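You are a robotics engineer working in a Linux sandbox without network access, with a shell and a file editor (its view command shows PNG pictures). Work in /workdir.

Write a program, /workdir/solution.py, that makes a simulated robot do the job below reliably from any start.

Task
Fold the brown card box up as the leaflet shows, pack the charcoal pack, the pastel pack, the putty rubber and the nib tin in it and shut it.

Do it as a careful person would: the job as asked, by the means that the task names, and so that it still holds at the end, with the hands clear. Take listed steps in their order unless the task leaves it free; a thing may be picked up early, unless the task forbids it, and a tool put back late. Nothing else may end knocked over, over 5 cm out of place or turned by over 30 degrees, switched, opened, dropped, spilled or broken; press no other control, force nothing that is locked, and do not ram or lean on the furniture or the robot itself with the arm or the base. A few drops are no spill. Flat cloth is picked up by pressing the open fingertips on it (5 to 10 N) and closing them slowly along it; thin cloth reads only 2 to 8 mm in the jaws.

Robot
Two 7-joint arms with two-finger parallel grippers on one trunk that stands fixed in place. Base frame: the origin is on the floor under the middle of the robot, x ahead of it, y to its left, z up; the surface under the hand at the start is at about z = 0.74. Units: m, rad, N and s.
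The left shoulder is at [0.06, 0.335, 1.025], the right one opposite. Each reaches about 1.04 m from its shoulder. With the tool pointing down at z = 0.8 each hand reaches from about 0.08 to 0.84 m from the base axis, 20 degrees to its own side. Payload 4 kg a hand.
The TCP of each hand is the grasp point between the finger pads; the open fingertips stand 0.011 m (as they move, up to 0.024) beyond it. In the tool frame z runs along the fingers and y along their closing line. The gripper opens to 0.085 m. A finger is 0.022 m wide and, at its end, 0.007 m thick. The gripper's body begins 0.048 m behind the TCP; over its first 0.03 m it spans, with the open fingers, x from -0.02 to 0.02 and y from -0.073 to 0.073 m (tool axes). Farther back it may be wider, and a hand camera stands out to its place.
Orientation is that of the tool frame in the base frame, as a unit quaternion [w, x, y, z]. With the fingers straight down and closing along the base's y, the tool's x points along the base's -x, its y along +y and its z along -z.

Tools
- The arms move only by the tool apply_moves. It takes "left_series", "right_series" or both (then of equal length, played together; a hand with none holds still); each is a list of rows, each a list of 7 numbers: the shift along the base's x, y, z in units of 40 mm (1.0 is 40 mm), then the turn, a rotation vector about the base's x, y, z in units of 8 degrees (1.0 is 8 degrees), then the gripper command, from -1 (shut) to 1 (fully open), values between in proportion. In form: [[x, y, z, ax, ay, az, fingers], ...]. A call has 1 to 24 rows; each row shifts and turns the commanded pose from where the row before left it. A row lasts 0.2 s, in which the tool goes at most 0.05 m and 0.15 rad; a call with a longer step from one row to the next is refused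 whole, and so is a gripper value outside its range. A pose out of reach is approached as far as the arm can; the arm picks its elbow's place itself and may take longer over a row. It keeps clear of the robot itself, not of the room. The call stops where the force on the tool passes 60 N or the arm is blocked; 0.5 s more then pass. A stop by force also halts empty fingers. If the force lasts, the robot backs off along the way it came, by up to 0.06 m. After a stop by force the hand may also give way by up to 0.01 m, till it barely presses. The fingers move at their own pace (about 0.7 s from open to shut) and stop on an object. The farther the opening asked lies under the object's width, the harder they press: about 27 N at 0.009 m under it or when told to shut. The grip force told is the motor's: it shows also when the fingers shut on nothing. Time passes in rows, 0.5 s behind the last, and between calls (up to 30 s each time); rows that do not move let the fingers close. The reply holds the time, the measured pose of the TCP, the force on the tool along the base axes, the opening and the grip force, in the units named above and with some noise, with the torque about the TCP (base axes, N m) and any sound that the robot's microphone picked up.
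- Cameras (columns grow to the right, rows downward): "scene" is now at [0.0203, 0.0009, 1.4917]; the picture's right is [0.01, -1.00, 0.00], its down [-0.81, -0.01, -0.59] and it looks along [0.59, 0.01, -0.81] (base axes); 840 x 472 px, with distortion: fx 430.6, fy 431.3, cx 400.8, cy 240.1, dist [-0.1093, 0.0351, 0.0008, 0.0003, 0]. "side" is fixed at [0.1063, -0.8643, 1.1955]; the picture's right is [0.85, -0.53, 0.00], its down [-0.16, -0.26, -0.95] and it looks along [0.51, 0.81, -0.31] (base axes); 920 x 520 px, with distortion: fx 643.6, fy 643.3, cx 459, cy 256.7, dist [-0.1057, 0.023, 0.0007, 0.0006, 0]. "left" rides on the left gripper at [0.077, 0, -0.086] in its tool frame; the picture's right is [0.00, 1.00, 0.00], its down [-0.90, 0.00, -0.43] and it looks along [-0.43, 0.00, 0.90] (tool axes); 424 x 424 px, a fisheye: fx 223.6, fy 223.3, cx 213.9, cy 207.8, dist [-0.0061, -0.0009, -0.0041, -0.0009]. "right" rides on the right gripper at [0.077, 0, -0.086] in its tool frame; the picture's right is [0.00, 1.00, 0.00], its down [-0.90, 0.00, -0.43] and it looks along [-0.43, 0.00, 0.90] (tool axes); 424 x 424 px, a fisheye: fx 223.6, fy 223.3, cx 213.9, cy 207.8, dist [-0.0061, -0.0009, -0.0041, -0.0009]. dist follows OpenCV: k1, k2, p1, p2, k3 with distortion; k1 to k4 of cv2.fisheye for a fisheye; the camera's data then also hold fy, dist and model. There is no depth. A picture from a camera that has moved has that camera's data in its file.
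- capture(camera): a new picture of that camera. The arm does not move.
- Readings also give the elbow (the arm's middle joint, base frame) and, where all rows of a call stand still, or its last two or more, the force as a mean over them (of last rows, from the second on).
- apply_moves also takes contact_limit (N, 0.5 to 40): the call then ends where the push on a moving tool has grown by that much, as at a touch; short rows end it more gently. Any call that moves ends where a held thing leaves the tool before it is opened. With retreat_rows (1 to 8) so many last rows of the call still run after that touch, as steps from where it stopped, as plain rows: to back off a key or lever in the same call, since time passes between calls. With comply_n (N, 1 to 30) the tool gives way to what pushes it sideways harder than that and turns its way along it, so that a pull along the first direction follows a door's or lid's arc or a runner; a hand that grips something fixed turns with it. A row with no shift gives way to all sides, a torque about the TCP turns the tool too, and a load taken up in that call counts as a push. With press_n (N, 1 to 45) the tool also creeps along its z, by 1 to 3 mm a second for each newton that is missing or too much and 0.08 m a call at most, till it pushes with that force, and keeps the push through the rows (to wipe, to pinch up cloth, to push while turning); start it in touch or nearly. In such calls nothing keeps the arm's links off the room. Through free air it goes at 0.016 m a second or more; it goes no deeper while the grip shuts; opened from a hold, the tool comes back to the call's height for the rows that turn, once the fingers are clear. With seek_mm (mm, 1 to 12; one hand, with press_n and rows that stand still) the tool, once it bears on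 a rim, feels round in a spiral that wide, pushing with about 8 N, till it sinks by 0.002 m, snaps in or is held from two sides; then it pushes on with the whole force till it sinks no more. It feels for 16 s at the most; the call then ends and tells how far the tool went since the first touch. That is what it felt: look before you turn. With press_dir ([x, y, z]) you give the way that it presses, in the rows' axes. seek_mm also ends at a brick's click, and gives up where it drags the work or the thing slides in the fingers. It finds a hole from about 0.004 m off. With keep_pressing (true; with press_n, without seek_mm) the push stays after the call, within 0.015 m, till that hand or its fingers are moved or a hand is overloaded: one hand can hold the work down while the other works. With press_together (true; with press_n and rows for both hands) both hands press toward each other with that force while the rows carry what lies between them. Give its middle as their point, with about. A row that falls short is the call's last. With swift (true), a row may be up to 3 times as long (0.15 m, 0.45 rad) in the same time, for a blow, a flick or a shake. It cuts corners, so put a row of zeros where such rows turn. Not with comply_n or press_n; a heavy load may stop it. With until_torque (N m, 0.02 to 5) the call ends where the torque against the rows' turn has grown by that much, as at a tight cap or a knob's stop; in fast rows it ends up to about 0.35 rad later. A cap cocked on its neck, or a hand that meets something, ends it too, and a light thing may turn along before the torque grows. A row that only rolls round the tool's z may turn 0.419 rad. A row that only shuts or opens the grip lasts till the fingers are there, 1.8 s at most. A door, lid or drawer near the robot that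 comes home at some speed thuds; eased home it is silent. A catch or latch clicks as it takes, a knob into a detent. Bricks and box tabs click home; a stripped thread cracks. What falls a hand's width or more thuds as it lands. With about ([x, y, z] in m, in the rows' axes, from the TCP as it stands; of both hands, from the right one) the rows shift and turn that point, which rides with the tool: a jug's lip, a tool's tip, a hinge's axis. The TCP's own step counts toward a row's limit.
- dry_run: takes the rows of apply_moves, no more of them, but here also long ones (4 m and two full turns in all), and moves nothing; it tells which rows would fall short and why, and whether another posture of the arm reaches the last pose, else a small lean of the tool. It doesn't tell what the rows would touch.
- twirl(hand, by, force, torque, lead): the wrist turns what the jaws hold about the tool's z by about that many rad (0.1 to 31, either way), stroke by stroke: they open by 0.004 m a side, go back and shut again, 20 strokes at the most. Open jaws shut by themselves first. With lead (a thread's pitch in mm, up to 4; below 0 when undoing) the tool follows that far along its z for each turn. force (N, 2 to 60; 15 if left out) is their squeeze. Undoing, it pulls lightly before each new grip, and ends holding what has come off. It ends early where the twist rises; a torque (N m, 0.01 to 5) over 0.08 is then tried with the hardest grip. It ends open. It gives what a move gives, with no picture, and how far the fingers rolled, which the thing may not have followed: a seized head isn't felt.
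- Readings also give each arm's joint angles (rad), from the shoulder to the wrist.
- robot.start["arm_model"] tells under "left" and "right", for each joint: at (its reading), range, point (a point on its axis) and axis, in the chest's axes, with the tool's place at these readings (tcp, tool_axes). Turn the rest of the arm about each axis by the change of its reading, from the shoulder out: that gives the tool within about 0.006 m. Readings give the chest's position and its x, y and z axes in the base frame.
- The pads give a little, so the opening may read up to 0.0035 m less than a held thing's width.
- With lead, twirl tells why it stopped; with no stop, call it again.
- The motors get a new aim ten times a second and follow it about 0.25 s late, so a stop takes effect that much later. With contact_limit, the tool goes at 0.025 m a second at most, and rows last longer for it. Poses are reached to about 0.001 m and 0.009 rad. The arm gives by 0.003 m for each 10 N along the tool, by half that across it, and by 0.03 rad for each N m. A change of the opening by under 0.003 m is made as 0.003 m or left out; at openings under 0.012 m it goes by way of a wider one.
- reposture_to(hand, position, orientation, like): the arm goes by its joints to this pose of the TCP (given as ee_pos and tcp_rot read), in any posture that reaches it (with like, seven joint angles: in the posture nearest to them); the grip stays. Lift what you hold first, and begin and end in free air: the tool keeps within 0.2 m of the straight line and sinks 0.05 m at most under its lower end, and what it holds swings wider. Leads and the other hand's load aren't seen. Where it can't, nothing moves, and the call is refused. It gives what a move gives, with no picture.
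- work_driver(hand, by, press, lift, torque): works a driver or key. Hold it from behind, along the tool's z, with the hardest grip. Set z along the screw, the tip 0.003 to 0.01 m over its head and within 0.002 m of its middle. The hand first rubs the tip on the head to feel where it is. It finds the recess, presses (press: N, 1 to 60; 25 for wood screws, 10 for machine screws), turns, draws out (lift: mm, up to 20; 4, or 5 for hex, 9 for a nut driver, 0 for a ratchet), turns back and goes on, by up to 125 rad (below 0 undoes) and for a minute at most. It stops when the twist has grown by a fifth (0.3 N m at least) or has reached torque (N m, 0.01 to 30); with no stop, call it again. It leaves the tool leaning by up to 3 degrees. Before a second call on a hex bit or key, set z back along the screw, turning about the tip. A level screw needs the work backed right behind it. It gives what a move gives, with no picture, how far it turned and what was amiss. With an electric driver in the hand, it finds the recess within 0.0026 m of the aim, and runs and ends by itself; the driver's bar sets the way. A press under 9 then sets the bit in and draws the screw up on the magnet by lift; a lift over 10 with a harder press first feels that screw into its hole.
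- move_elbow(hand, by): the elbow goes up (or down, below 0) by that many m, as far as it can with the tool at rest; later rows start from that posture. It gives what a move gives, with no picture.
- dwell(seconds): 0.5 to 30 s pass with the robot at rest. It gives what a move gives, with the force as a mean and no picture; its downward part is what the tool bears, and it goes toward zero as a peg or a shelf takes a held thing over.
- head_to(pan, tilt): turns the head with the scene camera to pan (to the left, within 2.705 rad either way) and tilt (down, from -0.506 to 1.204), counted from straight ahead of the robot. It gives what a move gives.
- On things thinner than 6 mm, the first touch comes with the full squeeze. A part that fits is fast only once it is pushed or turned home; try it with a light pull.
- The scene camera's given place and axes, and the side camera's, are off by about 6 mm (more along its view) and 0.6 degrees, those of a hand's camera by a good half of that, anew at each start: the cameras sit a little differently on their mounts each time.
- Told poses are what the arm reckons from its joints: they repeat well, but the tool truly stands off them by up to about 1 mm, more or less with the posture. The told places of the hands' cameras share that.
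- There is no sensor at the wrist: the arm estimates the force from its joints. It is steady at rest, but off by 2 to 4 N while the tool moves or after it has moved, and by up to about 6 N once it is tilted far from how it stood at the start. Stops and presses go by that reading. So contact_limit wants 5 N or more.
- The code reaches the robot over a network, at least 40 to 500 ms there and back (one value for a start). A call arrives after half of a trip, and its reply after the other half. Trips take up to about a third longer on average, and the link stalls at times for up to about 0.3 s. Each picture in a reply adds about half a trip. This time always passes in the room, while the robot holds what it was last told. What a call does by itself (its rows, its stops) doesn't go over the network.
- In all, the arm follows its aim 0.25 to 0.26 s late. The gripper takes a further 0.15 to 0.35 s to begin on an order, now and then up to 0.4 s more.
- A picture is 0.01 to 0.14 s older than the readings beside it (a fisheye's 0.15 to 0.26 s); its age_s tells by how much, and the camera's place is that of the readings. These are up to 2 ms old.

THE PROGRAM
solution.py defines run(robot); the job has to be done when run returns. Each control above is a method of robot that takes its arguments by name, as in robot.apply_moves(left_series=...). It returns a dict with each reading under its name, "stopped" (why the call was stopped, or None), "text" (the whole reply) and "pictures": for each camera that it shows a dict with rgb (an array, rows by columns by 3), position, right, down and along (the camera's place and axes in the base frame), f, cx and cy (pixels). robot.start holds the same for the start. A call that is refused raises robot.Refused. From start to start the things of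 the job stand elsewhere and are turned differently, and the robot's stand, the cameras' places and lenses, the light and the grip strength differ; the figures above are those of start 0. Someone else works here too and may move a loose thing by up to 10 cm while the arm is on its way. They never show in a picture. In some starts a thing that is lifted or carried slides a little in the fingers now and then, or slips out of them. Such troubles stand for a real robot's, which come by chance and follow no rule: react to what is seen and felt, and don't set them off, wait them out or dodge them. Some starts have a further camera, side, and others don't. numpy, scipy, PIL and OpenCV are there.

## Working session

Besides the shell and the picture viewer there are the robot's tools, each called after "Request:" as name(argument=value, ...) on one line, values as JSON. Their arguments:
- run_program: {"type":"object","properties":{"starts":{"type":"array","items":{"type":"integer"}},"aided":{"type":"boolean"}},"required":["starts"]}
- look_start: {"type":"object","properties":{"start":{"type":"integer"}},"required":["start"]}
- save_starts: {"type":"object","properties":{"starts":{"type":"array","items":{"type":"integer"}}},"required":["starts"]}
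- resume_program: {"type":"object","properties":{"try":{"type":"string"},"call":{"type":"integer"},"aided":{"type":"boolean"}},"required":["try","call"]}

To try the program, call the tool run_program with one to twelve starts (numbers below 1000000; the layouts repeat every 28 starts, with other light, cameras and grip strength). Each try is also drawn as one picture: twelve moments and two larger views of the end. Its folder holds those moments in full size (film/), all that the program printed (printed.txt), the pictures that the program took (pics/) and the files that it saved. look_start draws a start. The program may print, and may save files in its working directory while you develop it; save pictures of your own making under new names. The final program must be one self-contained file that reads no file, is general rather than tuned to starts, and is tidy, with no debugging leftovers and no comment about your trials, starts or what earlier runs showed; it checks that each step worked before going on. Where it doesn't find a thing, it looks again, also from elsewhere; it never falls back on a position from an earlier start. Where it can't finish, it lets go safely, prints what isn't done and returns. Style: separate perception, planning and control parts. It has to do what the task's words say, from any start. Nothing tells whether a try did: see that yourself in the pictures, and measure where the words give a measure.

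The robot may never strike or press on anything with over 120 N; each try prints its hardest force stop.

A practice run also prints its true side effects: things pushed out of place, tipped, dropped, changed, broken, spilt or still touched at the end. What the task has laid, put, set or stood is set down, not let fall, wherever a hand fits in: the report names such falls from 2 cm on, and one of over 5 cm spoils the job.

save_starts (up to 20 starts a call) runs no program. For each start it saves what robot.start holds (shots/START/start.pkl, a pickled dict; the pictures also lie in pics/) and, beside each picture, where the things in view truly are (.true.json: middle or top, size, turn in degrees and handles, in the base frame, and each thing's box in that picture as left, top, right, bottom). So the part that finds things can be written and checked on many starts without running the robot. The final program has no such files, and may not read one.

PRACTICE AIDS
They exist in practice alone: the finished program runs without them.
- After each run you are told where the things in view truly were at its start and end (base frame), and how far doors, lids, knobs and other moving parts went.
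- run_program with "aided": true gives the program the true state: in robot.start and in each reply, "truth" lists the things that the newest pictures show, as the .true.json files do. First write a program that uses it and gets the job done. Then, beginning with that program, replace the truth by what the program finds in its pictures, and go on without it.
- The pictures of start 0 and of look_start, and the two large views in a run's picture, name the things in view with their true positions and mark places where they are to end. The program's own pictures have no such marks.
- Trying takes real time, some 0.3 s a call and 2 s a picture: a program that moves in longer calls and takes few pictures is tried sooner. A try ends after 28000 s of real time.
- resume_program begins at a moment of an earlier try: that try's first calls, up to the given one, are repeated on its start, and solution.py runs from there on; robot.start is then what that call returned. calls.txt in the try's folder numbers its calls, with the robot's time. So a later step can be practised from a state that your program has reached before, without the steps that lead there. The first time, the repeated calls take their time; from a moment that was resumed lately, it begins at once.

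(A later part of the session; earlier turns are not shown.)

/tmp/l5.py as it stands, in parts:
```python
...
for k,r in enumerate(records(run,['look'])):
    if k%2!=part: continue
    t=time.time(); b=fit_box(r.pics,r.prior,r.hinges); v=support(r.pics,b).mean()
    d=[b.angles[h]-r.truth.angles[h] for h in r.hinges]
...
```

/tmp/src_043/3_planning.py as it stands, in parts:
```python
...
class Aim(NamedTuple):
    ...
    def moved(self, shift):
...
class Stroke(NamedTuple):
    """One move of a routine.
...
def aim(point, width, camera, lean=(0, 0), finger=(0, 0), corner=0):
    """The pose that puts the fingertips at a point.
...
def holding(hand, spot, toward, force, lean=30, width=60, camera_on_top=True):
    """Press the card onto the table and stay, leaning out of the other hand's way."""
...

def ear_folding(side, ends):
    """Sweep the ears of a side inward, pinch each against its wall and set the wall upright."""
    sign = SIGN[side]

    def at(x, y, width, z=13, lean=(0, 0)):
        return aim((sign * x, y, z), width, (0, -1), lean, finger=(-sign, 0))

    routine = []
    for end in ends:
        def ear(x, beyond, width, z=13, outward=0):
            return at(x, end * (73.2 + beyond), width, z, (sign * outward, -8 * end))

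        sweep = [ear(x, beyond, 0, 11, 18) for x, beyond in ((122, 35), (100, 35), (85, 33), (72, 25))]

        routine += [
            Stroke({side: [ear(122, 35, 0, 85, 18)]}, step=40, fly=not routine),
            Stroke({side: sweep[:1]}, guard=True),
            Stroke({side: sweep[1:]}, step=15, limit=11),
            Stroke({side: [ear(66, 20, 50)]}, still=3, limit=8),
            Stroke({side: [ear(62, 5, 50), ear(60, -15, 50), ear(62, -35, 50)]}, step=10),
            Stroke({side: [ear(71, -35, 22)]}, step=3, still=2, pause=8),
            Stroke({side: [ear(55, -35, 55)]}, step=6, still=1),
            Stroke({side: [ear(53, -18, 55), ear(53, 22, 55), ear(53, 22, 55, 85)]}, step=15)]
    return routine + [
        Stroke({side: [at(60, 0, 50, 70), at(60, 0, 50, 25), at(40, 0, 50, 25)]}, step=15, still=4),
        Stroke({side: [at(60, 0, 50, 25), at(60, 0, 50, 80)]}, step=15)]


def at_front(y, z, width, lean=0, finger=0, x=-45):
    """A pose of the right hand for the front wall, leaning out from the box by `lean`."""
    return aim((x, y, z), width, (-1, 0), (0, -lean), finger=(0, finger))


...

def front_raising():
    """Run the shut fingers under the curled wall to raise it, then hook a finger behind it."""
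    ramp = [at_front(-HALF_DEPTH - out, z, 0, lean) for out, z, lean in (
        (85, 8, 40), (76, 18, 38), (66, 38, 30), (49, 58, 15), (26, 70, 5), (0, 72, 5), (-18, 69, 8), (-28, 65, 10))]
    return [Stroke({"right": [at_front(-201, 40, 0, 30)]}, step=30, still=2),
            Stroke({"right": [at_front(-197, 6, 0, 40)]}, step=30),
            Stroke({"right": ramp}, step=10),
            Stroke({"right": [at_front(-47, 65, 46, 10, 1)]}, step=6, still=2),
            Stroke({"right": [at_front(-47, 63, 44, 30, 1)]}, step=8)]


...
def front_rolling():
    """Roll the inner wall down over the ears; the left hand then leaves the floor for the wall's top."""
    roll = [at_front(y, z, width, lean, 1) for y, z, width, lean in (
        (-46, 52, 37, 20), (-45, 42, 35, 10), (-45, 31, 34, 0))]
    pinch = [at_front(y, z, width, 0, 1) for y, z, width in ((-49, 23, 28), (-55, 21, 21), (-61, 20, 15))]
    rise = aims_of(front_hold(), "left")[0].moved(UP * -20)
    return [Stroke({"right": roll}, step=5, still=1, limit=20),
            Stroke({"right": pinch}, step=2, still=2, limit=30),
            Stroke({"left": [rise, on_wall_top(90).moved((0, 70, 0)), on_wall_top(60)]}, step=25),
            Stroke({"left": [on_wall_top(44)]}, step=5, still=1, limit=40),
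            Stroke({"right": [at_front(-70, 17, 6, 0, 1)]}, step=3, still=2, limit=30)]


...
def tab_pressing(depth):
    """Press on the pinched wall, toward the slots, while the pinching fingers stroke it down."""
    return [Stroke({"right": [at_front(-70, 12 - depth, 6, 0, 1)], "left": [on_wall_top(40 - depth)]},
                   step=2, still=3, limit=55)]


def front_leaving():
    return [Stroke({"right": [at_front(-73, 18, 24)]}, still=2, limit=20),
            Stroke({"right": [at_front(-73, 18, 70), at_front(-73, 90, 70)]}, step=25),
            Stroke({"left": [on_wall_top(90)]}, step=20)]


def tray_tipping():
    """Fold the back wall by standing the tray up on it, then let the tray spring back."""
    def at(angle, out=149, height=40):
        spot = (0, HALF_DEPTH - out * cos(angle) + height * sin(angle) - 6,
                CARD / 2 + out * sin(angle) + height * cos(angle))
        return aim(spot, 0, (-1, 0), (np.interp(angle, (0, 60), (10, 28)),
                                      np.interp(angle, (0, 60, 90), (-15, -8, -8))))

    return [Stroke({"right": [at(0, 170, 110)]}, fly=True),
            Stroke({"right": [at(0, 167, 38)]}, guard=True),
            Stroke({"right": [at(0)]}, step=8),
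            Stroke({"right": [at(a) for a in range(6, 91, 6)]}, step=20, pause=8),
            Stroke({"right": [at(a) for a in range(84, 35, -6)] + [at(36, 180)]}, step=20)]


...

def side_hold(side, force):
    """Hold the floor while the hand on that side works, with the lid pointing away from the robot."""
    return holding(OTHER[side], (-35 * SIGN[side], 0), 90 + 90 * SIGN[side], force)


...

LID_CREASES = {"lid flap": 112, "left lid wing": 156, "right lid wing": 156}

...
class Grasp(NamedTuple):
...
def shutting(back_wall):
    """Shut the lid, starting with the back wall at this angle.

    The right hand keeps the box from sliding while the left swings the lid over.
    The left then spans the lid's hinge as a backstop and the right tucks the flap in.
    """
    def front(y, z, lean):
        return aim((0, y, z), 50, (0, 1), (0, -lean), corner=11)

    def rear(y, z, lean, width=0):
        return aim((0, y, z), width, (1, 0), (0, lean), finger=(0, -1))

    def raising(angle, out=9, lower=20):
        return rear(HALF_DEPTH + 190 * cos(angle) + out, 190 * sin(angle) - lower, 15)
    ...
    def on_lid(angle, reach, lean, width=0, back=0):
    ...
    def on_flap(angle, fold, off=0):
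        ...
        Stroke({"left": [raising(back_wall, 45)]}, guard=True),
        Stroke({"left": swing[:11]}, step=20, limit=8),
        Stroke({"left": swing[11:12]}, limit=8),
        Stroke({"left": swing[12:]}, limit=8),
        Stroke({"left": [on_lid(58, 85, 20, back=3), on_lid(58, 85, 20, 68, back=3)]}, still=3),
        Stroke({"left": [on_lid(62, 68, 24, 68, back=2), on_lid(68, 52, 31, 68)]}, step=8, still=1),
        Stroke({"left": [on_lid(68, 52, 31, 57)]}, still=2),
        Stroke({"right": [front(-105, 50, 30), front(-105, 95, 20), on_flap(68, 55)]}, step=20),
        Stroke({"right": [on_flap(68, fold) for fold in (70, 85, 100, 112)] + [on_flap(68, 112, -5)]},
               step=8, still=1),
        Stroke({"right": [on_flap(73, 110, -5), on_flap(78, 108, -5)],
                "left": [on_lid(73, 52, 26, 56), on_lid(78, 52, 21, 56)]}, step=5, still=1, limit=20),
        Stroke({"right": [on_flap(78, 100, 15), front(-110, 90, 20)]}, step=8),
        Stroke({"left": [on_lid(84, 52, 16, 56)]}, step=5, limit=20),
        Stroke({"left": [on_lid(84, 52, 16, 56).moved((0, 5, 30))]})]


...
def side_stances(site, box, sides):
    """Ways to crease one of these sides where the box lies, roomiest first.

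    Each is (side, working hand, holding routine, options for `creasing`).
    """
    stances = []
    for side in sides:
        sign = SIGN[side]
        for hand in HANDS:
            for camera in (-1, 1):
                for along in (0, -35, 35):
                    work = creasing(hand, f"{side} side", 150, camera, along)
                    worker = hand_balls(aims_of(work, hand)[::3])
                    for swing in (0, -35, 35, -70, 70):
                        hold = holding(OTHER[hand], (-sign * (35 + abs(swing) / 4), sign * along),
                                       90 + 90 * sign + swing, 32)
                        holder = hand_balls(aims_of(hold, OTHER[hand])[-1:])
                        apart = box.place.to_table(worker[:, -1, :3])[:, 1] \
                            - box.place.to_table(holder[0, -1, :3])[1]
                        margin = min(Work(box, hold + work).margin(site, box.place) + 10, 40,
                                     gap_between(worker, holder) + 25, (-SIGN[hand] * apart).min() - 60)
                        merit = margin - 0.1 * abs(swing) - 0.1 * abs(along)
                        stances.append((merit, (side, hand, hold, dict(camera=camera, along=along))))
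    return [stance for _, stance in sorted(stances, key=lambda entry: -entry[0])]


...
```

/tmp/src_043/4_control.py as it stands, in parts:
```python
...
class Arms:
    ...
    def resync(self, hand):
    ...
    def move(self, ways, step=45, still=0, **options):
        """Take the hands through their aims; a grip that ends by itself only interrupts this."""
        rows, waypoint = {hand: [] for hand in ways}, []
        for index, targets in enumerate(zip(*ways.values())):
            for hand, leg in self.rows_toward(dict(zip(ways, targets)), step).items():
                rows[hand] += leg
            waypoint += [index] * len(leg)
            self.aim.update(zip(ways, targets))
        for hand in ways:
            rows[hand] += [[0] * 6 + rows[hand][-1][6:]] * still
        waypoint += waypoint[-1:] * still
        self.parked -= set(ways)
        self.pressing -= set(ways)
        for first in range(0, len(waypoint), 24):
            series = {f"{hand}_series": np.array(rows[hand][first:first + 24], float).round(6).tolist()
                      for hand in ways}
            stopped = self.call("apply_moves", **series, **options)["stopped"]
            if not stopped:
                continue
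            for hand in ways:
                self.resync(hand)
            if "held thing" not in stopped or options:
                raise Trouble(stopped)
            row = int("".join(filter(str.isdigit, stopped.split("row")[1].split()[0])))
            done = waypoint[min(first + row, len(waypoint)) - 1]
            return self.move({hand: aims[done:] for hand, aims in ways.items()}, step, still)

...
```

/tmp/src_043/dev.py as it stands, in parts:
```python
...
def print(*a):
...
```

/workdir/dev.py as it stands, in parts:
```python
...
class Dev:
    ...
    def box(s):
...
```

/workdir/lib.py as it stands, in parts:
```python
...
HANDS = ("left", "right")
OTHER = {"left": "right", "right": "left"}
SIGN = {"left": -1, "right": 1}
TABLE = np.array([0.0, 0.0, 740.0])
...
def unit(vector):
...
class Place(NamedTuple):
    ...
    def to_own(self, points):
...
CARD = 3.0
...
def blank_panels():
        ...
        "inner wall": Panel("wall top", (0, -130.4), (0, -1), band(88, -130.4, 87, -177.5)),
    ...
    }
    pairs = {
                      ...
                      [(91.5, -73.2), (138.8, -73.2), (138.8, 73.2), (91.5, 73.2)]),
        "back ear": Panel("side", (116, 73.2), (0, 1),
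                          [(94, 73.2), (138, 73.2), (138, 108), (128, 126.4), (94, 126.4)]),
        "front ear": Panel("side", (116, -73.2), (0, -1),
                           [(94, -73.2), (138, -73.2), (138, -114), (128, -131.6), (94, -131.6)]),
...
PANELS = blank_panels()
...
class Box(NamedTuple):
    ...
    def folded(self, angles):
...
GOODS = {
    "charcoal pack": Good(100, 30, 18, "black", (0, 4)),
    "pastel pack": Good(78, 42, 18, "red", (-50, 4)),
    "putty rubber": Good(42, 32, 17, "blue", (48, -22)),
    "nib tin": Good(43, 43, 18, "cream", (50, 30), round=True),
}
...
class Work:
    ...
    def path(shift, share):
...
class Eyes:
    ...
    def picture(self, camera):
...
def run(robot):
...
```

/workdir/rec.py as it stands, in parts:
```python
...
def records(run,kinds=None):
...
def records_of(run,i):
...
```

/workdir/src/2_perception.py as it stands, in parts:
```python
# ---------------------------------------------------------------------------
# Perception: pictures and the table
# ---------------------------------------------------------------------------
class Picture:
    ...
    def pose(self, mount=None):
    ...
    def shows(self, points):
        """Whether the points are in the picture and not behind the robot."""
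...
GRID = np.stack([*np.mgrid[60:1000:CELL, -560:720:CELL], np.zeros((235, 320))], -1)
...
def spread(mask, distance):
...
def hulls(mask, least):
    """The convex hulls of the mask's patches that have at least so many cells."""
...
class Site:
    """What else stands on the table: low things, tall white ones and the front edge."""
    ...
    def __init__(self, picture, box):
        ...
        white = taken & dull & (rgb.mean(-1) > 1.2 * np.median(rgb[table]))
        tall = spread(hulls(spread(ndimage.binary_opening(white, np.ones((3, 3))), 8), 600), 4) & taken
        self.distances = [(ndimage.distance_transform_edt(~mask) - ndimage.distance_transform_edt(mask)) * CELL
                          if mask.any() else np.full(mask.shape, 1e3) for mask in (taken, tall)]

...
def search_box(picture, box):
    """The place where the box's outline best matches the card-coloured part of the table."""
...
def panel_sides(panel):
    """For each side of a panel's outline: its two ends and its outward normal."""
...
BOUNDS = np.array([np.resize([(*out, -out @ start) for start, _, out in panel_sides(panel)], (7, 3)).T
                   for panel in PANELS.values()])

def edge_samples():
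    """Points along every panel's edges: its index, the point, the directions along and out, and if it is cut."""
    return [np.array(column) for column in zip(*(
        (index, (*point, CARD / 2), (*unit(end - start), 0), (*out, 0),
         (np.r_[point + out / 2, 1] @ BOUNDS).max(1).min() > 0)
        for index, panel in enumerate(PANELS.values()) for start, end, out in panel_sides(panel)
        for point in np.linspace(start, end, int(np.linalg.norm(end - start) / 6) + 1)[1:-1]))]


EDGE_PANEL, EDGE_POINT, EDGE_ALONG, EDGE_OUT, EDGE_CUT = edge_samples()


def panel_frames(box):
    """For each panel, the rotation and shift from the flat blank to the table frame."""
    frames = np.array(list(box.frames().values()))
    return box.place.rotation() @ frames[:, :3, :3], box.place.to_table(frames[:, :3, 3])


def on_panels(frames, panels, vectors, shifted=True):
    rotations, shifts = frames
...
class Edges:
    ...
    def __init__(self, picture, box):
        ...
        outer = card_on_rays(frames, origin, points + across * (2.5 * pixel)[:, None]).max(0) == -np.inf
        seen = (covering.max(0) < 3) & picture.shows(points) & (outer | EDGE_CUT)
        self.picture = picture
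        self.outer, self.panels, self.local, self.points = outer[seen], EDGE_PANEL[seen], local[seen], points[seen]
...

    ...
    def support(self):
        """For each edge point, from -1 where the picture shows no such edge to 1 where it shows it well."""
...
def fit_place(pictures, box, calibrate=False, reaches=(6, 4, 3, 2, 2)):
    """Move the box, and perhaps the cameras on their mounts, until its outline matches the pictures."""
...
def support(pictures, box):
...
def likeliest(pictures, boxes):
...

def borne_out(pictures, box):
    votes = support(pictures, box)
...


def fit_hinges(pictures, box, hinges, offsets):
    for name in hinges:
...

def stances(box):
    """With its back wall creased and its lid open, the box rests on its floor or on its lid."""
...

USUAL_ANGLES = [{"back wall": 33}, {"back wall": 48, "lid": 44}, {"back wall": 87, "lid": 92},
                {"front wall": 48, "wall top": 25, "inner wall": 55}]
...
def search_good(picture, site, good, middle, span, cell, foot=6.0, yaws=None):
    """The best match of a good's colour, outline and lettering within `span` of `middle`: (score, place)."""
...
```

View /tmp/m.png

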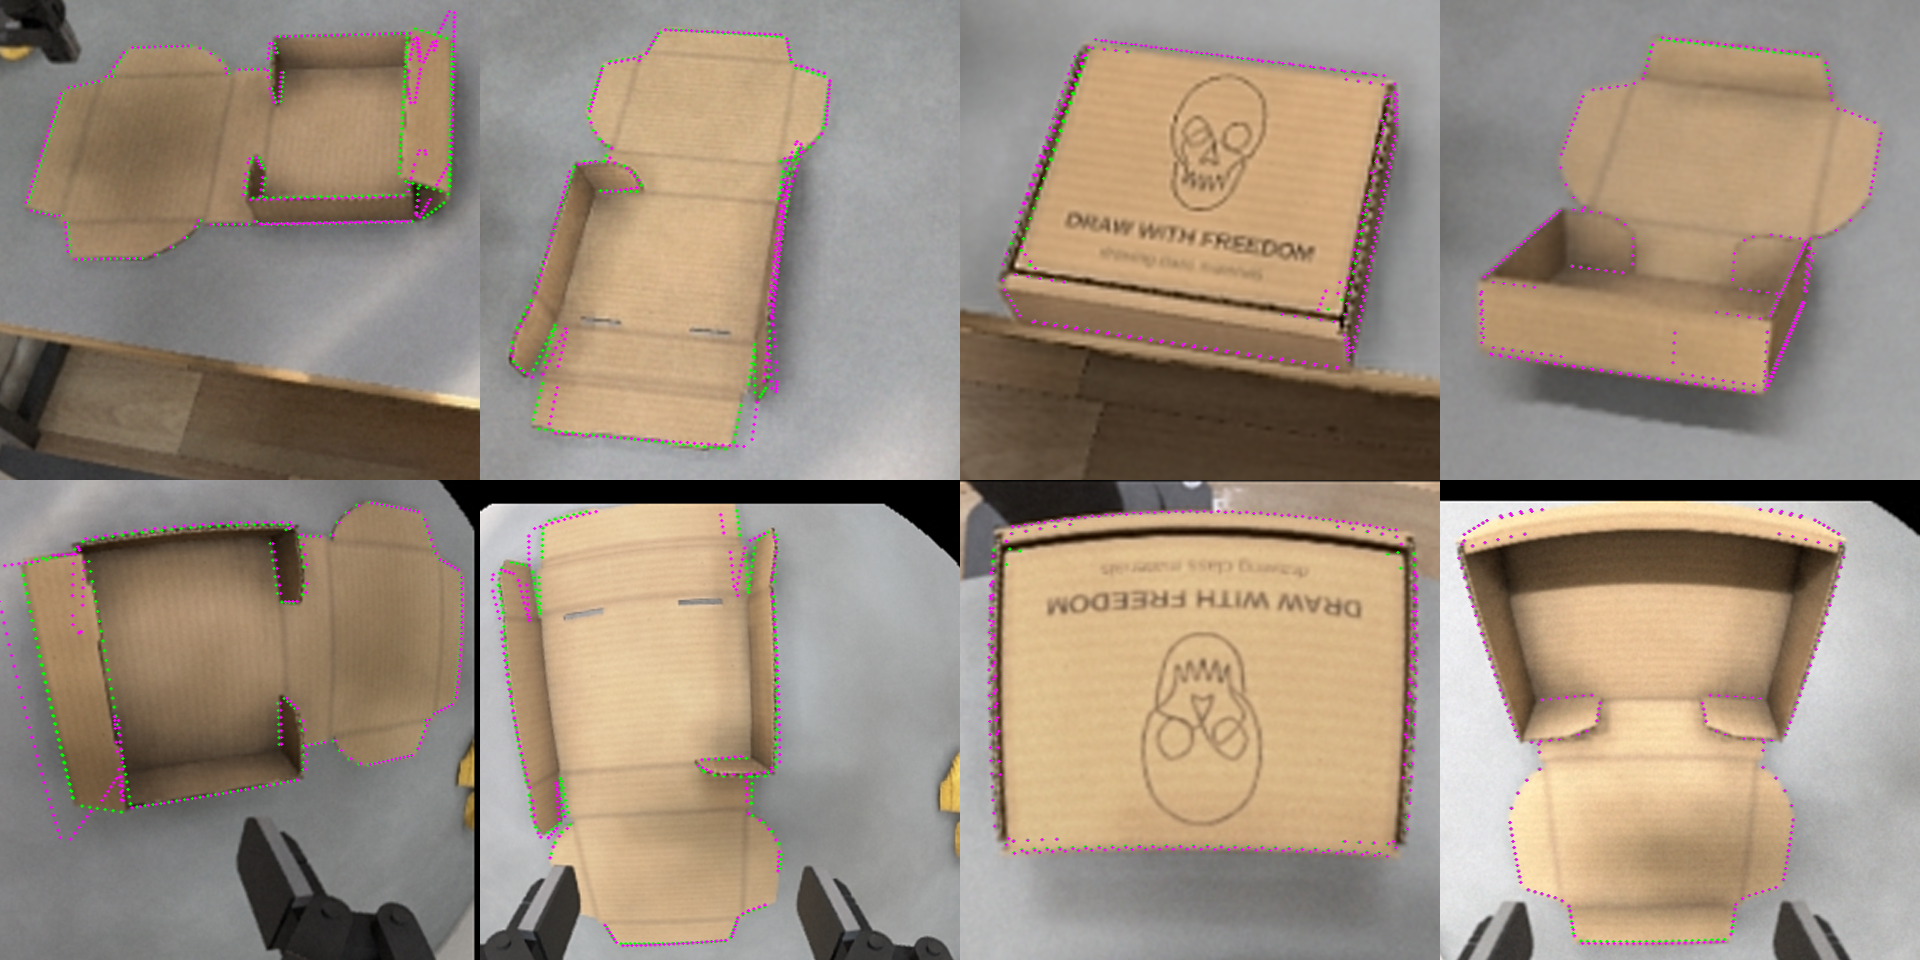

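```bash
cd /workdir && python3 - <<'E'
s=open('src/2_perception.py').read()
a=s.index('def edge_samples():'); b=s.index('def panel_frames(box):')
s=s[:a]+'''def edge_samples():
    """Points along all panels' edges: the panel, the point, the directions along and out, and the hinge there.

    Panels and hinges are given by their index in PANELS; a cut edge has hinge 0.
    """
    samples = []
    for index, panel in enumerate(PANELS.values()):
        for start, end, out in panel_sides(panel):
            for point in np.linspace(start, end, int(np.linalg.norm(end - start) / 6) + 1)[1:-1]:
                neighbours = np.flatnonzero((np.r_[point + out / 2, 1] @ BOUNDS < 0).all(1))
                hinge = max(index, *neighbours) if len(neighbours) else 0
                samples.append((index, (*point, CARD / 2), (*unit(end - start), 0), (*out, 0), hinge))
    return [np.array(column) for column in zip(*samples)]


EDGE_PANEL, EDGE_POINT, EDGE_ALONG, EDGE_OUT, EDGE_HINGE = edge_samples()


'''+s[b:]
s=s.replace('''        seen = (covering.max(0) < 3) & picture.shows(points) & (outer | EDGE_CUT)
''','''        sharp = np.array([np.inf, *box.angles.values()])[EDGE_HINGE] > 60
        seen = (covering.max(0) < 3) & picture.shows(points) & (outer | sharp)
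''')
a=s.index('def borne_out('); b=s.index('def fit_hinges(')
s=s[:a]+'''def borne_out(pictures, box, least=0.0):
    votes = support(pictures, box)
    return len(votes) > 40 and votes.mean() > least


'''+s[b:]
a=s.index('USUAL_ANGLES = '); b=s.index('# ---------------------------------------------------------------------------\n# Perception: the goods')
s=s[:a]+'''# Hinges that move together are fitted from each of the states in which they come to rest.
RESTING = {
    "front wall": [{"front wall": 52, "wall top": 25, "inner wall": 65},
                   {"front wall": 90, "wall top": 82, "inner wall": 98}],
    "back wall": [{"back wall": 33, "lid": 0}],
    "lid": [{"back wall": 48, "lid": 44}, {"back wall": 87, "lid": 92, "lid flap": 87}],
}


def fit_box(pictures, box, hinges):
    """The state of the box that best explains the pictures, the first of which is from the head."""
    def refined(trial):
        trial = fit_hinges(pictures, fit_place(pictures, trial), hinges, np.arange(-141, 142, 3))
        return fit_hinges(pictures, fit_place(pictures, trial), hinges, np.arange(-8, 9))

    states = [box] + [box.folded(angles) for name in hinges for angles in RESTING.get(name, ())]
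    guesses = [guess for state in states for guess in stances(state)]
    best = likeliest(pictures, map(refined, guesses))
    if borne_out(pictures, best, 0.3):
        return best
    return likeliest(pictures, [best] + [refined(search_box(pictures[0], guess)) for guess in guesses])


'''+s[b:]
open('src/2_perception.py','w').write(s)
E
python3 build.py lib; sed -i 's/b=fit_box(r.pics,r.prior,r.hinges)/H=r.hinges; r.hinges=H=tuple(f"{s} {n}" for n in ("side","back ear","front ear") for s in HANDS) if H and "ear" in H[-1] else H; b=fit_box(r.pics,r.prior,H)/; s/if k%2!=part: continue/if k%2!=part or not r.hinges: continue/' /tmp/l5.py
export OMP_NUM_THREADS=1 OPENBLAS_NUM_THREADS=1; time (python3 /tmp/l5.py 0 043 > /tmp/o0 & python3 /tmp/l5.py 1 043 > /tmp/o1; wait); cat /tmp/o0 /tmp/o1 | grep -E "BAD|flap|lid:" | sed 's/left /L/g; s/right /R/g; s/back ear/BE/g; s/front ear/FE/g' | sort; cat /tmp/o0 /tmp/o1 | grep -c ok
```

```text
BAD start0 15 5s sup 0.42 err 2.8 False False Lside:68->70 Rside:22->27 LBE:96->99 RBE:-2->-5 LFE:-6->-2 RFE:-2->-2
BAD start1 25 6s sup 0.61 err 1.0 False False front wall:89->90 inner wall:90->104
BAD start10 22 12s sup 0.57 err 4.0 False False front wall:52->39 inner wall:74->22
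BAD start10 33 5s sup 0.53 err 1.1 True True lid flap:65->54
BAD start11 30 2s sup 0.48 err 1.7 True True lid flap:66->55
BAD start12 27 4s sup 0.48 err 1.0 True True lid flap:65->56
BAD start2 27 2s sup 0.52 err 2.0 False False lid flap:66->61
BAD start3 30 3s sup 0.59 err 1.7 True True lid flap:65->59
BAD start4 30 2s sup 0.64 err 1.2 False False lid flap:67->60
BAD start5 27 2s sup 0.45 err 0.9 True True lid flap:65->54
BAD start6 27 2s sup 0.51 err 1.7 True True lid flap:65->58
BAD start7 11 5s sup 0.47 err 1.0 False False Lside:87->86 Rside:86->86 LBE:93->99 RBE:-11->-13 LFE:94->95 RFE:-11->-11
BAD start7 3 3s sup 0.09 err 4.4 False False Lside:86->80
BAD start7 33 2s sup 0.46 err 2.8 True True lid flap:67->57
BAD start8 30 2s sup 0.60 err 1.1 False False lid flap:65->60
ok  start1 33 2s sup 0.54 err 1.4 True True lid flap:66->62
ok  start1 72 11s sup 0.63 err 2.1 False False back wall:50->52 lid:46->43
ok  start1 75 11s sup 0.67 err 1.6 False False back wall:51->51 lid:46->46
ok  start1 78 10s sup 0.59 err 4.5 False False back wall:43->39 lid:42->46
ok  start1 81 13s sup 0.63 err 2.1 False False back wall:42->41 lid:40->42
ok  start11 69 15s sup 0.78 err 0.5 False False back wall:87->87 lid:93->94
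ok  start12 63 11s sup 0.77 err 1.2 False False back wall:87->88 lid:93->92
ok  start2 61 10s sup 0.64 err 2.5 False False back wall:87->87 lid:93->95
ok  start3 66 12s sup 0.80 err 1.9 False False back wall:87->87 lid:93->93
ok  start4 62 10s sup 0.65 err 1.9 False False back wall:30->30 lid:0->1
ok  start4 64 10s sup 0.65 err 1.8 False False back wall:30->31 lid:0->-1
ok  start4 66 8s sup 0.64 err 2.0 False False back wall:30->30 lid:0->1
ok  start4 68 9s sup 0.66 err 1.6 False False back wall:30->31 lid:0->0
ok  start5 63 9s sup 0.77 err 2.1 False False back wall:87->88 lid:93->93
ok  start6 66 10s sup 0.77 err 1.8 False False back wall:87->86 lid:93->94
ok  start7 69 10s sup 0.76 err 0.7 False False back wall:87->88 lid:93->93
ok  start8 64 8s sup 0.75 err 0.8 False False back wall:87->88 lid:93->93
124
real	6m13.869s
user	10m1.422s
sys	0m1.595s
```

```bash
cd /workdir && python3 - <<'E'
s=open('src/2_perception.py').read()
a=s.index('# Hinges that move together'); b=s.index('# ---------------------------------------------------------------------------\n# Perception: the goods')
s=s[:a]+'''# Hinges that move together are also fitted from the states in which they tend to rest.
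RESTING = {
    "front wall": [{"front wall": 46, "wall top": 7, "inner wall": 31},
                   {"front wall": 52, "wall top": 25, "inner wall": 65},
                   {"front wall": 90, "wall top": 82, "inner wall": 98}],
    "back wall": [{"back wall": 33, "lid": 0}],
    "lid": [{"back wall": 48, "lid": 44}, {"back wall": 87, "lid": 92, "lid flap": 87}],
}


def fit_box(pictures, box, hinges):
    """The state of the box that best explains the pictures, the first of which is from the head."""
    def refined(trial, span):
        trial = fit_hinges(pictures, fit_place(pictures, trial), hinges, np.arange(-span, span + 1, 3))
        return fit_hinges(pictures, fit_place(pictures, trial), hinges, np.arange(-8, 9))

    states = [(box, 141)] + [(box.folded(angles), 12) for name in hinges for angles in RESTING.get(name, ())]
    guesses = [(guess, span) for state, span in states for guess in stances(state)]
    fits = [refined(guess, span) for guess, span in guesses]
    if not borne_out(pictures, likeliest(pictures, fits), 0.3):
        fits += [refined(search_box(pictures[0], guess), span) for guess, span in guesses]
    return likeliest(pictures, fits)


'''+s[b:]
s=s.replace('''        tall = spread(hulls(spread(ndimage.binary_opening(white, np.ones((3, 3))), 8), 600), 4) & taken
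''','''        sheets, _ = ndimage.label(hulls(spread(ndimage.binary_opening(white, np.ones((3, 3))), 8), 600))
        # What stands tall hides the table far behind it.
        tall = spread(np.isin(sheets, sheets[(GRID[..., 0] > 880) & (sheets > 0)]), 4) & taken
''')
open('src/2_perception.py','w').write(s)

s=open('src/3_planning.py').read()
a=s.index('def ear_folding('); b=s.index('def at_front(')
s=s[:a]+'''def ear_folding(side, ends):
    """Sweep these ears of a side inward, pinch each against its wall and set the wall upright."""
    sign = SIGN[side]

    def at(x, y, width, z=13, lean=(0, 0)):
        return aim((sign * x, y, z), width, (0, -1), lean, finger=(-sign, 0))

    routine = []
    for end in ends:
        def ear(x, beyond, width, z=13, lean=(0, -8)):
            return at(x, end * (73.2 + beyond), width, z, np.multiply(lean, (sign, end)))

        sweep = [ear(x, beyond, 0, 11, (18, 0)) for x, beyond in ((122, 35), (100, 35), (85, 33), (72, 25))]
        routine += [
            Stroke({side: [ear(122, 35, 0, 85, (18, 0))]}, step=40, fly=not routine),
            Stroke({side: sweep[:1]}, guard=True),
            Stroke({side: sweep[1:] + [ear(68, 15, 0, 11, (6, 3))]}, step=15, limit=11),
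            Stroke({side: [ear(53, 15, 34, lean=(3, 3))]}, still=3, limit=9),
            Stroke({side: [ear(64, 15, 50, lean=(0, 3))]}, step=4, still=2, limit=9),
            Stroke({side: [ear(62, 3, 50, lean=(0, -2)), ear(60, -15, 50), ear(62, -35, 50)]}, step=10),
            Stroke({side: [ear(71, -35, 22)]}, step=3, still=2, pause=8),
            Stroke({side: [ear(64, -18, 40), ear(58, -5, 48), ear(56, 22, 52)]}, step=5, limit=10),
            Stroke({side: [ear(56, 22, 52, 85)]}, step=15, limit=9)]
    return routine + [
        Stroke({side: [at(66, 0, 50, 85)]}, step=25, fly=not routine),
        Stroke({side: [at(66, 0, 50, 25), at(40, 0, 50, 25)]}, step=15, still=4),
        Stroke({side: [at(60, 0, 50, 25), at(60, 0, 50, 80)]}, step=15)]


'''+s[b:]
s=s.replace('''    return [Stroke({"right": [at_front(-201, 40, 0, 30)]}, step=30, still=2),''','''    return [Stroke({"right": [at_front(-201, 40, 0, 30)]}, step=30, still=2, fly=fly),''')
s=s.replace('def front_raising():','def front_raising(fly=False):')
s=s.replace('at_front(-70, 17, 6, 0, 1)','at_front(-70, 22, 6, 0, 1)').replace('at_front(-70, 12 - depth, 6, 0, 1)','at_front(-70, 17 - depth, 6, 0, 1)')
s=s.replace('''[at_front(-73, 18, 24)]''','''[at_front(-73, 23, 24)]''').replace('at_front(-73, 18, 70), at_front(-73, 90, 70)','at_front(-73, 23, 70), at_front(-73, 90, 70)')
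s=s.replace('''range(6, 91, 6)]}, step=20, pause=8),''','''range(6, 91, 6)]}, step=20, pause=8, limit=30),''')
s=s.replace('''def side_hold(side, force):
    """Hold the floor while the hand on that side works, with the lid pointing away from the robot."""
    return holding(OTHER[side], (-35 * SIGN[side], 0), 90 + 90 * SIGN[side], force)''','''def side_hold(side, force, width=60):
    """Hold the floor while the hand on that side works, with the lid pointing away from the robot."""
    return holding(OTHER[side], (-35 * SIGN[side], 0), 90 + 90 * SIGN[side], force, width=width)''')
s=s.replace('''LID_CREASES = {"lid flap": 112,''','''LID_CREASES = {"lid flap": 106,''')
s=s.replace('''        Stroke({"right": [on_flap(68, fold) for fold in (70, 85, 100, 112)] + [on_flap(68, 112, -5)]},
               step=8, still=1),
        Stroke({"right": [on_flap(73, 110, -5), on_flap(78, 108, -5)],''','''        Stroke({"right": [on_flap(68, fold) for fold in (70, 85, 97, 106)] + [on_flap(68, 106, -5)]},
               step=8, still=1),
        Stroke({"right": [on_flap(73, 105, -5), on_flap(78, 104, -5)],''')
s=s.replace('''        Stroke({"left": [on_lid(84, 52, 16, 56).moved((0, 5, 30))]})]''','''        Stroke({"right": [front(-50, 90, 30)]}, step=20),
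        Stroke({"right": [front(-50, 50, 30)]}, guard=True, limit=22, pause=8),
        Stroke({"left": [on_lid(84, 52, 16, 56).moved((0, 5, 30)), on_lid(84, 52, 16, 56).moved((0, 60, 90))]}),
        Stroke({"right": [front(-50, 75, 30)]}, step=8)]''')
s=s.replace('''    The left then spans the lid's hinge as a backstop and the right tucks the flap in.
''','''    The left then spans the lid's hinge as a backstop while the right tucks the flap in
    and presses the lid home.
''')
s=s.replace('''                        hold = holding(OTHER[hand], (-sign * (35 + abs(swing) / 4), sign * along),
''','''                        hold = holding(OTHER[hand], (-sign * (35 + abs(swing) / 4), max(sign * along, -18)),
''')
s=s.replace('''    Each is (side, working hand, holding routine, options for `creasing`).
''','''    Each is (side, working hand, holding routine, options for `creasing`). The holding
    fingers keep away from the slots in the floor, where they would catch.
''')
open('src/3_planning.py','w').write(s)

s=open('src/4_control.py').read()
s=s.replace('''            for hand in ways:
                self.resync(hand)
            if "held thing"''','''            for hand in HANDS:
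                self.resync(hand)
            if "held thing"''')
open('src/4_control.py','w').write(s)
E
grep -n "resync" src/4_control.py; cat /tmp/s1.py
```

```text
39:    def resync(self, hand):
77:                self.resync(hand)
87:        self.resync(hand)
139:            self.resync(hand)
import sys; sys.path.insert(0,'/workdir')
from rec import *
ims=[]
for run in ['043_start10','043_start0/','043_start11','043_start6','043_start12','043_start4']:
    r=list(records(run.rstrip('/')+'/..'*0,['look']))
    r=[x for x in r if x.run==run.rstrip('/')][-1 if run!='043_start10' else -1]
    p=r.pics[0]; site=Site(p,r.truth)
    im=np.clip(p.sample(p.rgb,GRID)[...,::-1],0,255).astype(np.uint8).copy()
    for d,c in zip(site.distances,((0,255,0),(0,0,255))): im[abs(d)<5]=c
    ims.append(cv2.resize(im[::-1,::-1],None,fx=1.3,fy=1.3))
cv2.imwrite('pics/m.png',np.vstack([np.hstack(ims[:3]),np.hstack(ims[3:])]))
```

```bash
cd /workdir && for d in runs/043_start{1,2,3,5,6,7,8,11,12}; do echo $d; grep "held " $d/log.txt | grep -v "thing" | sed 's/\[/ /g; s/\]/ /g; s/,/ /g' | awk '$NF>5{k=$4; if(!(k in f)){f[k]=$5" "$6" "$7; o[++n]=k} l[k]=$5" "$6" "$7} END{for(i=1;i<=n;i++) printf "  %s: %s -> %s;", o[i], f[o[i]], l[o[i]]; print ""}'; done; sed -n 228,262p runs/043_start11/log.txt | cut -c1-200
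```

```text
runs/043_start1
  char: 1.1 0.4 18.9 -> 1.8 -1.2 18.6;  past: 2.6 0.5 17.6 -> 2.2 -0.4 17.7;  putt: 0.1 1.1 20.7 -> 0.3 -0.5 19.8;  nib: 0.3 0.9 18.1 -> -0.2 -1. 18.2;
runs/043_start2
  char: 0.8 -1.3 19.4 -> 2.3 0.6 19.3;  past: -0. -1.5 18.2 -> 0.4 1.1 18.1;  putt: 0.5 -0.7 18.9 -> 1.4 0.6 18.6;  nib: -1.8 -1.1 18.5 -> -1. 0.6 18.2;
runs/043_start3
  char: 1.7 -0.1 19.7 -> 0.8 -0.8 19.9;  past: 2.4 -0.1 18.9 -> 2.3 -0.6 18.8;  putt: 3.2 -0.2 19.6 -> 3. -0.4 22.4;  nib: 1.3 -0. 16.3 -> 1.7 -0.4 16.5;
runs/043_start5
  char: 0.2 -0.1 18.8 -> 1.1 0. 18.9;  past: -2.2 0.5 18.6 -> -1.7 0.5 18.8;  putt: 0.4 0.2 19.4 -> 0.2 0.8 18.3;  nib: -0.4 0.7 18.7 -> -0.3 0.1 18.3;
runs/043_start6
  char: -0.5 -0.2 18.9 -> -0.1 -0.2 19.3;  past: -0. -0.4 18.3 -> -0.7 0. 18.3;  putt: 1.2 -0. 20.9 -> 0.8 0.2 19.9;  nib: -1. 0.2 18.5 -> -0.3 0.2 18.6;
runs/043_start7
  char: 0. 0.1 18.3 -> -0.1 0.7 18.4;  past: -1.3 0.3 18.2 -> -1.1 -0.1 18.4;  putt: 0.5 0.2 19.7 -> -0.3 0.6 19.7;  nib: -1.5 -0.2 17.8 -> -0.6 -0.3 17.9;
runs/043_start8
  char: 0.7 -0.2 23.2 -> 0.8 -0.1 22.6;  past: 0.2 0.1 16.4 -> 0.4 -0.6 16.7;  putt: 1.8 0.1 19. -> 2.8 -0.2 18.1;  nib: 0.3 0.4 18.2 -> 0. -0.5 18.1;
runs/043_start11
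  char: -0.6 -0.5 18.3 -> -0.2 -0.7 20.6;  past: 0.4 -0.2 18.7 -> -0.5 -0.1 18.5;  putt: 1.2 -0.2 19.7 -> 0.1 -0.9 19.7;  nib: -0.5 0. 18.6 -> -1.4 -0.9 18.8;
runs/043_start12
  char: -0.1 -0.2 19.4 -> 0.8 0.4 19.6;  past: 1. -0.2 18.1 -> 1.9 0.2 18.;  putt: 1.9 -0.1 19.9 -> 1.8 -0.1 19.9;  nib: -1.9 0.1 18.1 -> -1.5 -0.4 18.3;
find 378 1 charcoal pack [ 472.5 -202.5  100. ] (array([-8.5,  0.5]), -3, [0.748, 0.766])
below charcoal pack [ 483.8 -201.2  105. ] (array([2.8, 1.8]), 2, [0.748, 0.766])
below pastel pack [ 552.5 -191.2  100. ] (array([1.5, 0.8]), 0, [0.748, 0.766])
below putty rubber [ 612.5 -180.    95. ] (array([-7.5,  1. ]), -3, [0.748, 0.765])
      held 383 1044.7 char [-1.4 -2.7 12.9] [0.748, 0.766] 0
   ! 383 stopped in row 18 (right hand): the force on the tool changed by as much as was asked; the commanded pose now lies on the row's line, as far along as the tool got 
   feel 383 8.9 [ 0.1 -0.1  4.2]
      held 384 1046.0 char [-1.3 -1.8 18.3] [0.748, 0.766] 0
   384  r [  65.5 -360.4   15.2] w50 F[ 1.4  1.4 -1. ]  
      held 385 1048.7 char [-0.6 -0.5 18.3] [0.748, 0.766] 16
   385  r [  65.4 -360.5   12.3] w30 F[ 1.5  1.6 -1. ]  
      held 386 1050.1 char [-0.5  0.  18.2] [0.805, 0.823] 16
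   386  r [  65.9 -360.7   69.2] w30 F[ 0.7  1.  -1.5]  
   MOVED 387 apply_moves charcoal pack [-15.  74. -58.] -3
   ! 387 stopped in row 7 (right hand): the held thing left the tool; the commanded pose is now the measured one 
   388  r [-0.3  3.8 69.6] w24 F[ 1.8 -0.7 -0.7]  
PRINT Trying to pack the charcoal pack: the right hand holds nothing.
look 394 [421.8 159.8  -0.6]  err [-0.4  0.2 -0.1] {} 
find 395 1 charcoal pack [ 460.  -127.5  110. ] (array([-9. ,  0.5]), 8, [0.74, 0.772])
below charcoal pack [ 471.2 -127.5  105. ] (array([2.2, 0.5]), 3, [0.74, 0.772])
      held 400 1079.3 char [ 0.1 -2.9 12.9] [0.74, 0.772] 0
   ! 400 stopped in row 18 (right hand): the force on the tool changed by as much as was asked; the commanded pose now lies on the row's line, as far along as the tool got 
   feel 400 8.8 [1.3 0.2 2.2]
      held 401 1080.1 char [ 0.1 -1.9 20.3] [0.74, 0.772] 0
   401  r [  52.2 -286.9   16.1] w50 F[ 1.8  0.5 -0.4]  
      held 402 1082.9 char [ 0.6 -0.8 20.7] [0.74, 0.772] 15
   402  r [  52.2 -286.7   13.7] w30 F[ 1.9  0.6 -0.1]  
      held 403 1084.2 char [ 0.8 -0.7 21. ] [0.797, 0.828] 15
   403  r [  52.2 -286.9   70. ] w30 F[-0.4 -0.4 -0.8]  
      held 404 1087.8 char [-0.2 -0.9 20.6] [0.797, 0.828] 15
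   404  r [ 0.1  4.4 70.6] w30 F[ 1.2  0.8 -2.2]  
      held 405 1087.8 char [-0.2 -0.9 21.6] [0.797, 0.828] 15
in hand 0.0 charcoal pack [421.8 163.8 -90.6] (array([ 0.8, -0.2]), -1, [0.797, 0.828])
      held 406 1087.8 char [-0.2 -0.9 21.6] [0.797, 0.828] 15
      held 407 1087.8 char [-0.2 -0.9 21.6] [0.797, 0.828] 15
```

```bash
cd /workdir && python3 build.py lib && cat > /tmp/g1.py <<'E'
import sys; sys.path.insert(0,'/workdir')
from rec import *
part=int(sys.argv[1])
for k,r in enumerate(records('043',['look'])):
    if k%2!=part or r.hinges or not r.truth.angles['left lid wing']>80: continue
    site=Site(r.pics[0],r.truth); out=[]
    for n,g in GOODS.items():
        t=r.pics[0].things[n]; c=np.array(t['centre'])*1000-TABLE; inside=abs(r.truth.place.to_own(c)[:2]).max()<90
        s0,p0=search_good(r.pics[0],site,g,(500,0),480,2.5)
        s1,p1=search_good(r.pics[1],site,g,r.truth.place,110,1.5,foot=3)
        out.append(f"{n[:3]}{'*' if inside else ' '} {s0:.2f}/{np.hypot(*(c[:2]-p0[:2])):3.0f} {s1:.2f}/{np.hypot(*(c[:2]-p1[:2])):3.0f} |")
    print(r.run[9:].rjust(2),r.i,*out,flush=True)
E
export OMP_NUM_THREADS=1 OPENBLAS_NUM_THREADS=1; time (python3 /tmp/g1.py 0 > /tmp/o0 & python3 /tmp/g1.py 1 > /tmp/o1; wait); cat /tmp/o0 /tmp/o1 | sort -n
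```

```text
 1 46 cha* 1.10/  2 0.40/ 92 | pas  1.12/  5 0.00/284 | put  1.17/  4 0.00/212 | nib  1.01/  6 0.47/279 |
 1 52 cha* 1.05/  1 0.71/ 92 | pas* 1.15/  1 0.01/ 61 | put  1.17/  4 0.00/213 | nib  1.02/  6 0.43/279 |
 1 56 cha* 1.05/  1 0.73/ 94 | pas* 1.16/  1 0.01/ 42 | put  1.15/  4 0.00/243 | nib  1.03/  6 0.45/280 |
 1 61 cha* 0.98/  2 0.71/ 89 | pas* 1.17/  1 0.02/ 62 | put* 1.20/  1 1.25/  1 | nib  1.03/  6 0.57/280 |
 1 67 cha* 0.94/  4 0.70/ 87 | pas* 1.17/  1 0.01/ 41 | put* 1.22/  1 1.26/  1 | nib* 1.11/  1 1.31/  1 |
 2 38 cha* 1.15/  5 0.30/  2 | pas  1.11/  2 0.00/524 | put  1.15/  3 0.00/467 | nib  0.97/  3 0.39/484 |
 2 44 cha* 1.12/  5 0.49/ 95 | pas* 1.19/  5 0.99/  3 | put  1.15/  3 0.00/467 | nib  0.99/  0 0.56/542 |
 2 50 cha* 1.13/  5 0.46/ 92 | pas* 1.19/  5 1.01/  3 | put* 1.20/  3 0.01/ 16 | nib  0.98/  3 0.60/542 |
 2 56 cha* 1.13/  7 0.45/ 91 | pas* 1.20/  5 1.00/  2 | put* 1.21/  3 0.00/ 22 | nib* 1.02/  3 1.13/  2 |
 3 43 cha* 1.03/  5 1.05/  0 | pas  1.18/  6 0.00/299 | put  1.19/  4 0.00/172 | nib  0.91/  4 0.31/272 |
 3 49 cha* 1.07/  4 1.01/  1 | pas* 1.17/  3 0.33/ 17 | put  1.19/  4 0.00/172 | nib  0.92/  1 0.61/271 |
 3 55 cha* 1.02/  7 0.76/  1 | pas* 1.18/  3 0.32/ 16 | put* 1.14/  3 1.26/  0 | nib  0.93/  1 0.58/271 |
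 3 61 cha* 1.05/  3 0.47/ 79 | pas* 1.15/  5 0.36/  2 | put* 1.17/  5 1.26/  1 | nib* 1.06/  5 1.16/  2 |
 4 41 cha* 1.13/  4 0.57/  3 | pas  1.05/  4 0.02/406 | put  1.04/  4 0.00/379 | nib  0.87/  2 0.48/356 |
 4 47 cha* 1.03/  4 0.50/ 95 | pas* 1.15/  2 1.08/  2 | put  1.05/  4 0.00/379 | nib  0.86/  2 0.69/386 |
 4 53 cha* 0.97/  2 0.51/ 91 | pas* 1.13/  2 1.08/  2 | put* 1.17/  3 0.51/  2 | nib  0.86/  3 0.70/386 |
 4 59 cha* 0.99/  5 0.43/ 87 | pas* 1.15/  2 1.09/  2 | put* 1.18/  2 0.63/ 11 | nib* 1.02/  4 1.26/  0 |
 5 40 cha* 1.06/  6 0.54/  2 | pas  1.15/  5 0.00/220 | put  1.20/  4 0.00/221 | nib  0.99/  1 0.30/417 |
 5 46 cha* 1.05/  5 0.42/  3 | pas* 1.16/  5 0.07/ 39 | put  1.20/  4 0.00/221 | nib  1.00/  1 0.33/451 |
 5 52 cha* 1.02/  7 0.47/ 86 | pas* 1.16/  5 0.06/ 39 | put* 1.16/  5 1.23/  1 | nib  1.00/  1 0.36/438 |
 5 58 cha* 1.09/  6 0.44/ 82 | pas* 1.14/  4 0.07/ 38 | put* 1.19/  2 1.22/  1 | nib* 1.17/  4 1.22/  3 |
 6 40 cha* 1.06/  6 0.66/  1 | pas  1.18/  5 0.00/196 | put  1.21/  4 0.00/138 | nib  1.03/  3 0.36/300 |
 6 46 cha* 1.05/  5 0.56/  0 | pas* 1.18/  4 0.06/ 33 | put  1.22/  4 0.00/139 | nib  1.04/  3 0.33/298 |
 6 50 cha* 1.05/  5 0.57/  0 | pas* 1.17/  4 0.05/ 39 | put  1.20/  6 0.00/201 | nib  1.04/  3 0.32/334 |
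 6 55 cha* 0.99/  8 0.43/ 87 | pas* 1.18/  4 0.08/ 36 | put* 1.17/  5 1.25/  2 | nib  1.04/  3 0.33/297 |
 6 61 cha* 1.08/  6 0.41/ 83 | pas* 1.17/  4 0.08/ 31 | put* 1.18/  5 1.25/  2 | nib* 1.12/  5 1.17/  2 |
 7 46 cha* 1.08/  6 0.41/ 94 | pas  1.11/  1 0.00/403 | put  1.11/  2 0.00/335 | nib  1.03/  0 0.46/325 |
 7 52 cha* 1.01/  2 0.71/ 95 | pas* 1.17/  2 0.01/ 52 | put  1.14/  2 0.00/335 | nib  1.01/  0 0.53/325 |
 7 58 cha* 0.97/  5 0.67/ 89 | pas* 1.18/  2 0.01/ 61 | put* 1.19/  3 1.27/  1 | nib  1.02/  2 0.62/325 |
 7 64 cha* 1.04/  3 0.57/ 85 | pas* 1.15/  1 0.01/ 61 | put* 1.22/  3 1.29/  1 | nib* 1.18/  3 1.33/  2 |
 8 41 cha* 1.16/  4 0.42/  1 | pas  1.10/  2 0.00/404 | put  1.16/  3 0.00/433 | nib  0.96/  3 0.32/534 |
 8 47 cha* 1.13/  4 0.62/ 99 | pas* 1.19/  4 1.02/  0 | put  1.16/  3 0.00/435 | nib  0.98/  3 0.62/590 |
 8 53 cha* 1.14/  5 0.55/ 95 | pas* 1.19/  4 1.03/  0 | put* 1.23/  1 0.02/ 17 | nib  0.93/  2 0.64/589 |
 8 59 cha* 1.09/  7 0.52/ 93 | pas* 1.19/  4 1.04/  0 | put* 1.24/  2 0.04/ 12 | nib* 1.12/  4 0.77/  1 |
10 46 cha* 0.95/ 11 0.80/  1 | pas  1.15/  1 0.01/158 | put  1.15/  1 0.00/173 | nib  1.06/  2 0.44/244 |
11 41 cha  0.87/  9 0.26/344 | pas  1.10/  1 0.02/393 | put  1.10/  0 0.00/384 | nib  0.94/  1 0.18/478 |
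11 46 cha* 0.95/  4 0.24/ 89 | pas  1.10/  2 0.03/376 | put  1.10/  0 0.00/384 | nib  0.93/  1 0.52/449 |
11 52 cha* 0.91/  3 0.67/ 94 | pas* 1.12/  0 0.24/ 29 | put  1.10/  2 0.00/385 | nib  0.92/  1 0.52/447 |
11 58 cha* 0.91/ 10 0.62/ 88 | pas* 1.13/  3 0.17/ 29 | put* 1.17/  3 1.28/  1 | nib  0.93/  1 0.52/454 |
11 64 cha* 1.02/  4 0.53/ 84 | pas* 1.11/  1 0.20/ 30 | put* 1.19/  3 1.28/  1 | nib* 1.18/  3 1.28/  1 |
12 40 cha* 0.99/  5 0.73/  2 | pas  1.18/  5 0.00/163 | put  1.16/  3 0.00/154 | nib  0.95/  6 0.31/252 |
12 46 cha* 1.00/  5 0.64/  2 | pas* 1.15/  5 0.16/ 33 | put  1.16/  5 0.00/154 | nib  0.95/  6 0.36/250 |
12 52 cha* 0.94/ 13 0.42/  2 | pas* 1.16/  5 0.18/ 22 | put* 1.15/  3 1.24/  0 | nib  0.95/  6 0.31/275 |
12 58 cha* 1.04/  5 0.42/ 81 | pas* 1.15/  6 0.20/ 24 | put* 1.16/  4 1.25/  2 | nib* 1.16/  4 1.22/  1 |
real	1m34.304s
user	2m51.443s
sys	0m11.273s
```

```bash
cd /workdir && cat > /tmp/g2.py <<'E'
import sys; sys.path.insert(0,'/workdir')
from rec import *
cols=[]
for spec in sys.argv[1:]:
    run,i=spec.split(':')
    for r in records_of(run,int(i)):
        p=r.pics[1]; cols.append(np.clip(p.rgb[...,::-1],0,255).astype(np.uint8)); print(p.pose()[0],r.truth.place)
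cv2.imwrite('/tmp/m.png',np.hstack(cols))
E
python3 /tmp/g2.py 043_start1:67 043_start2:56 043_start5:58 043_start11:64
```

```text
[439.6 146.9 302.4] Place(x=np.float64(440.0018206637905), y=np.float64(148.8572915178685), yaw=np.float64(-10.59511600159953))
[390.6 211.8 296.6] Place(x=np.float64(388.38717196802975), y=np.float64(207.88234652924257), yaw=np.float64(-90.17176050256315))
[444.6 116.5 297.8] Place(x=np.float64(473.31706205677625), y=np.float64(119.9941839653958), yaw=np.float64(-10.282516249856492))
[423.7 162.7 299.2] Place(x=np.float64(421.0482103144202), y=np.float64(160.14501450495732), yaw=np.float64(-0.6339319586157529))
```

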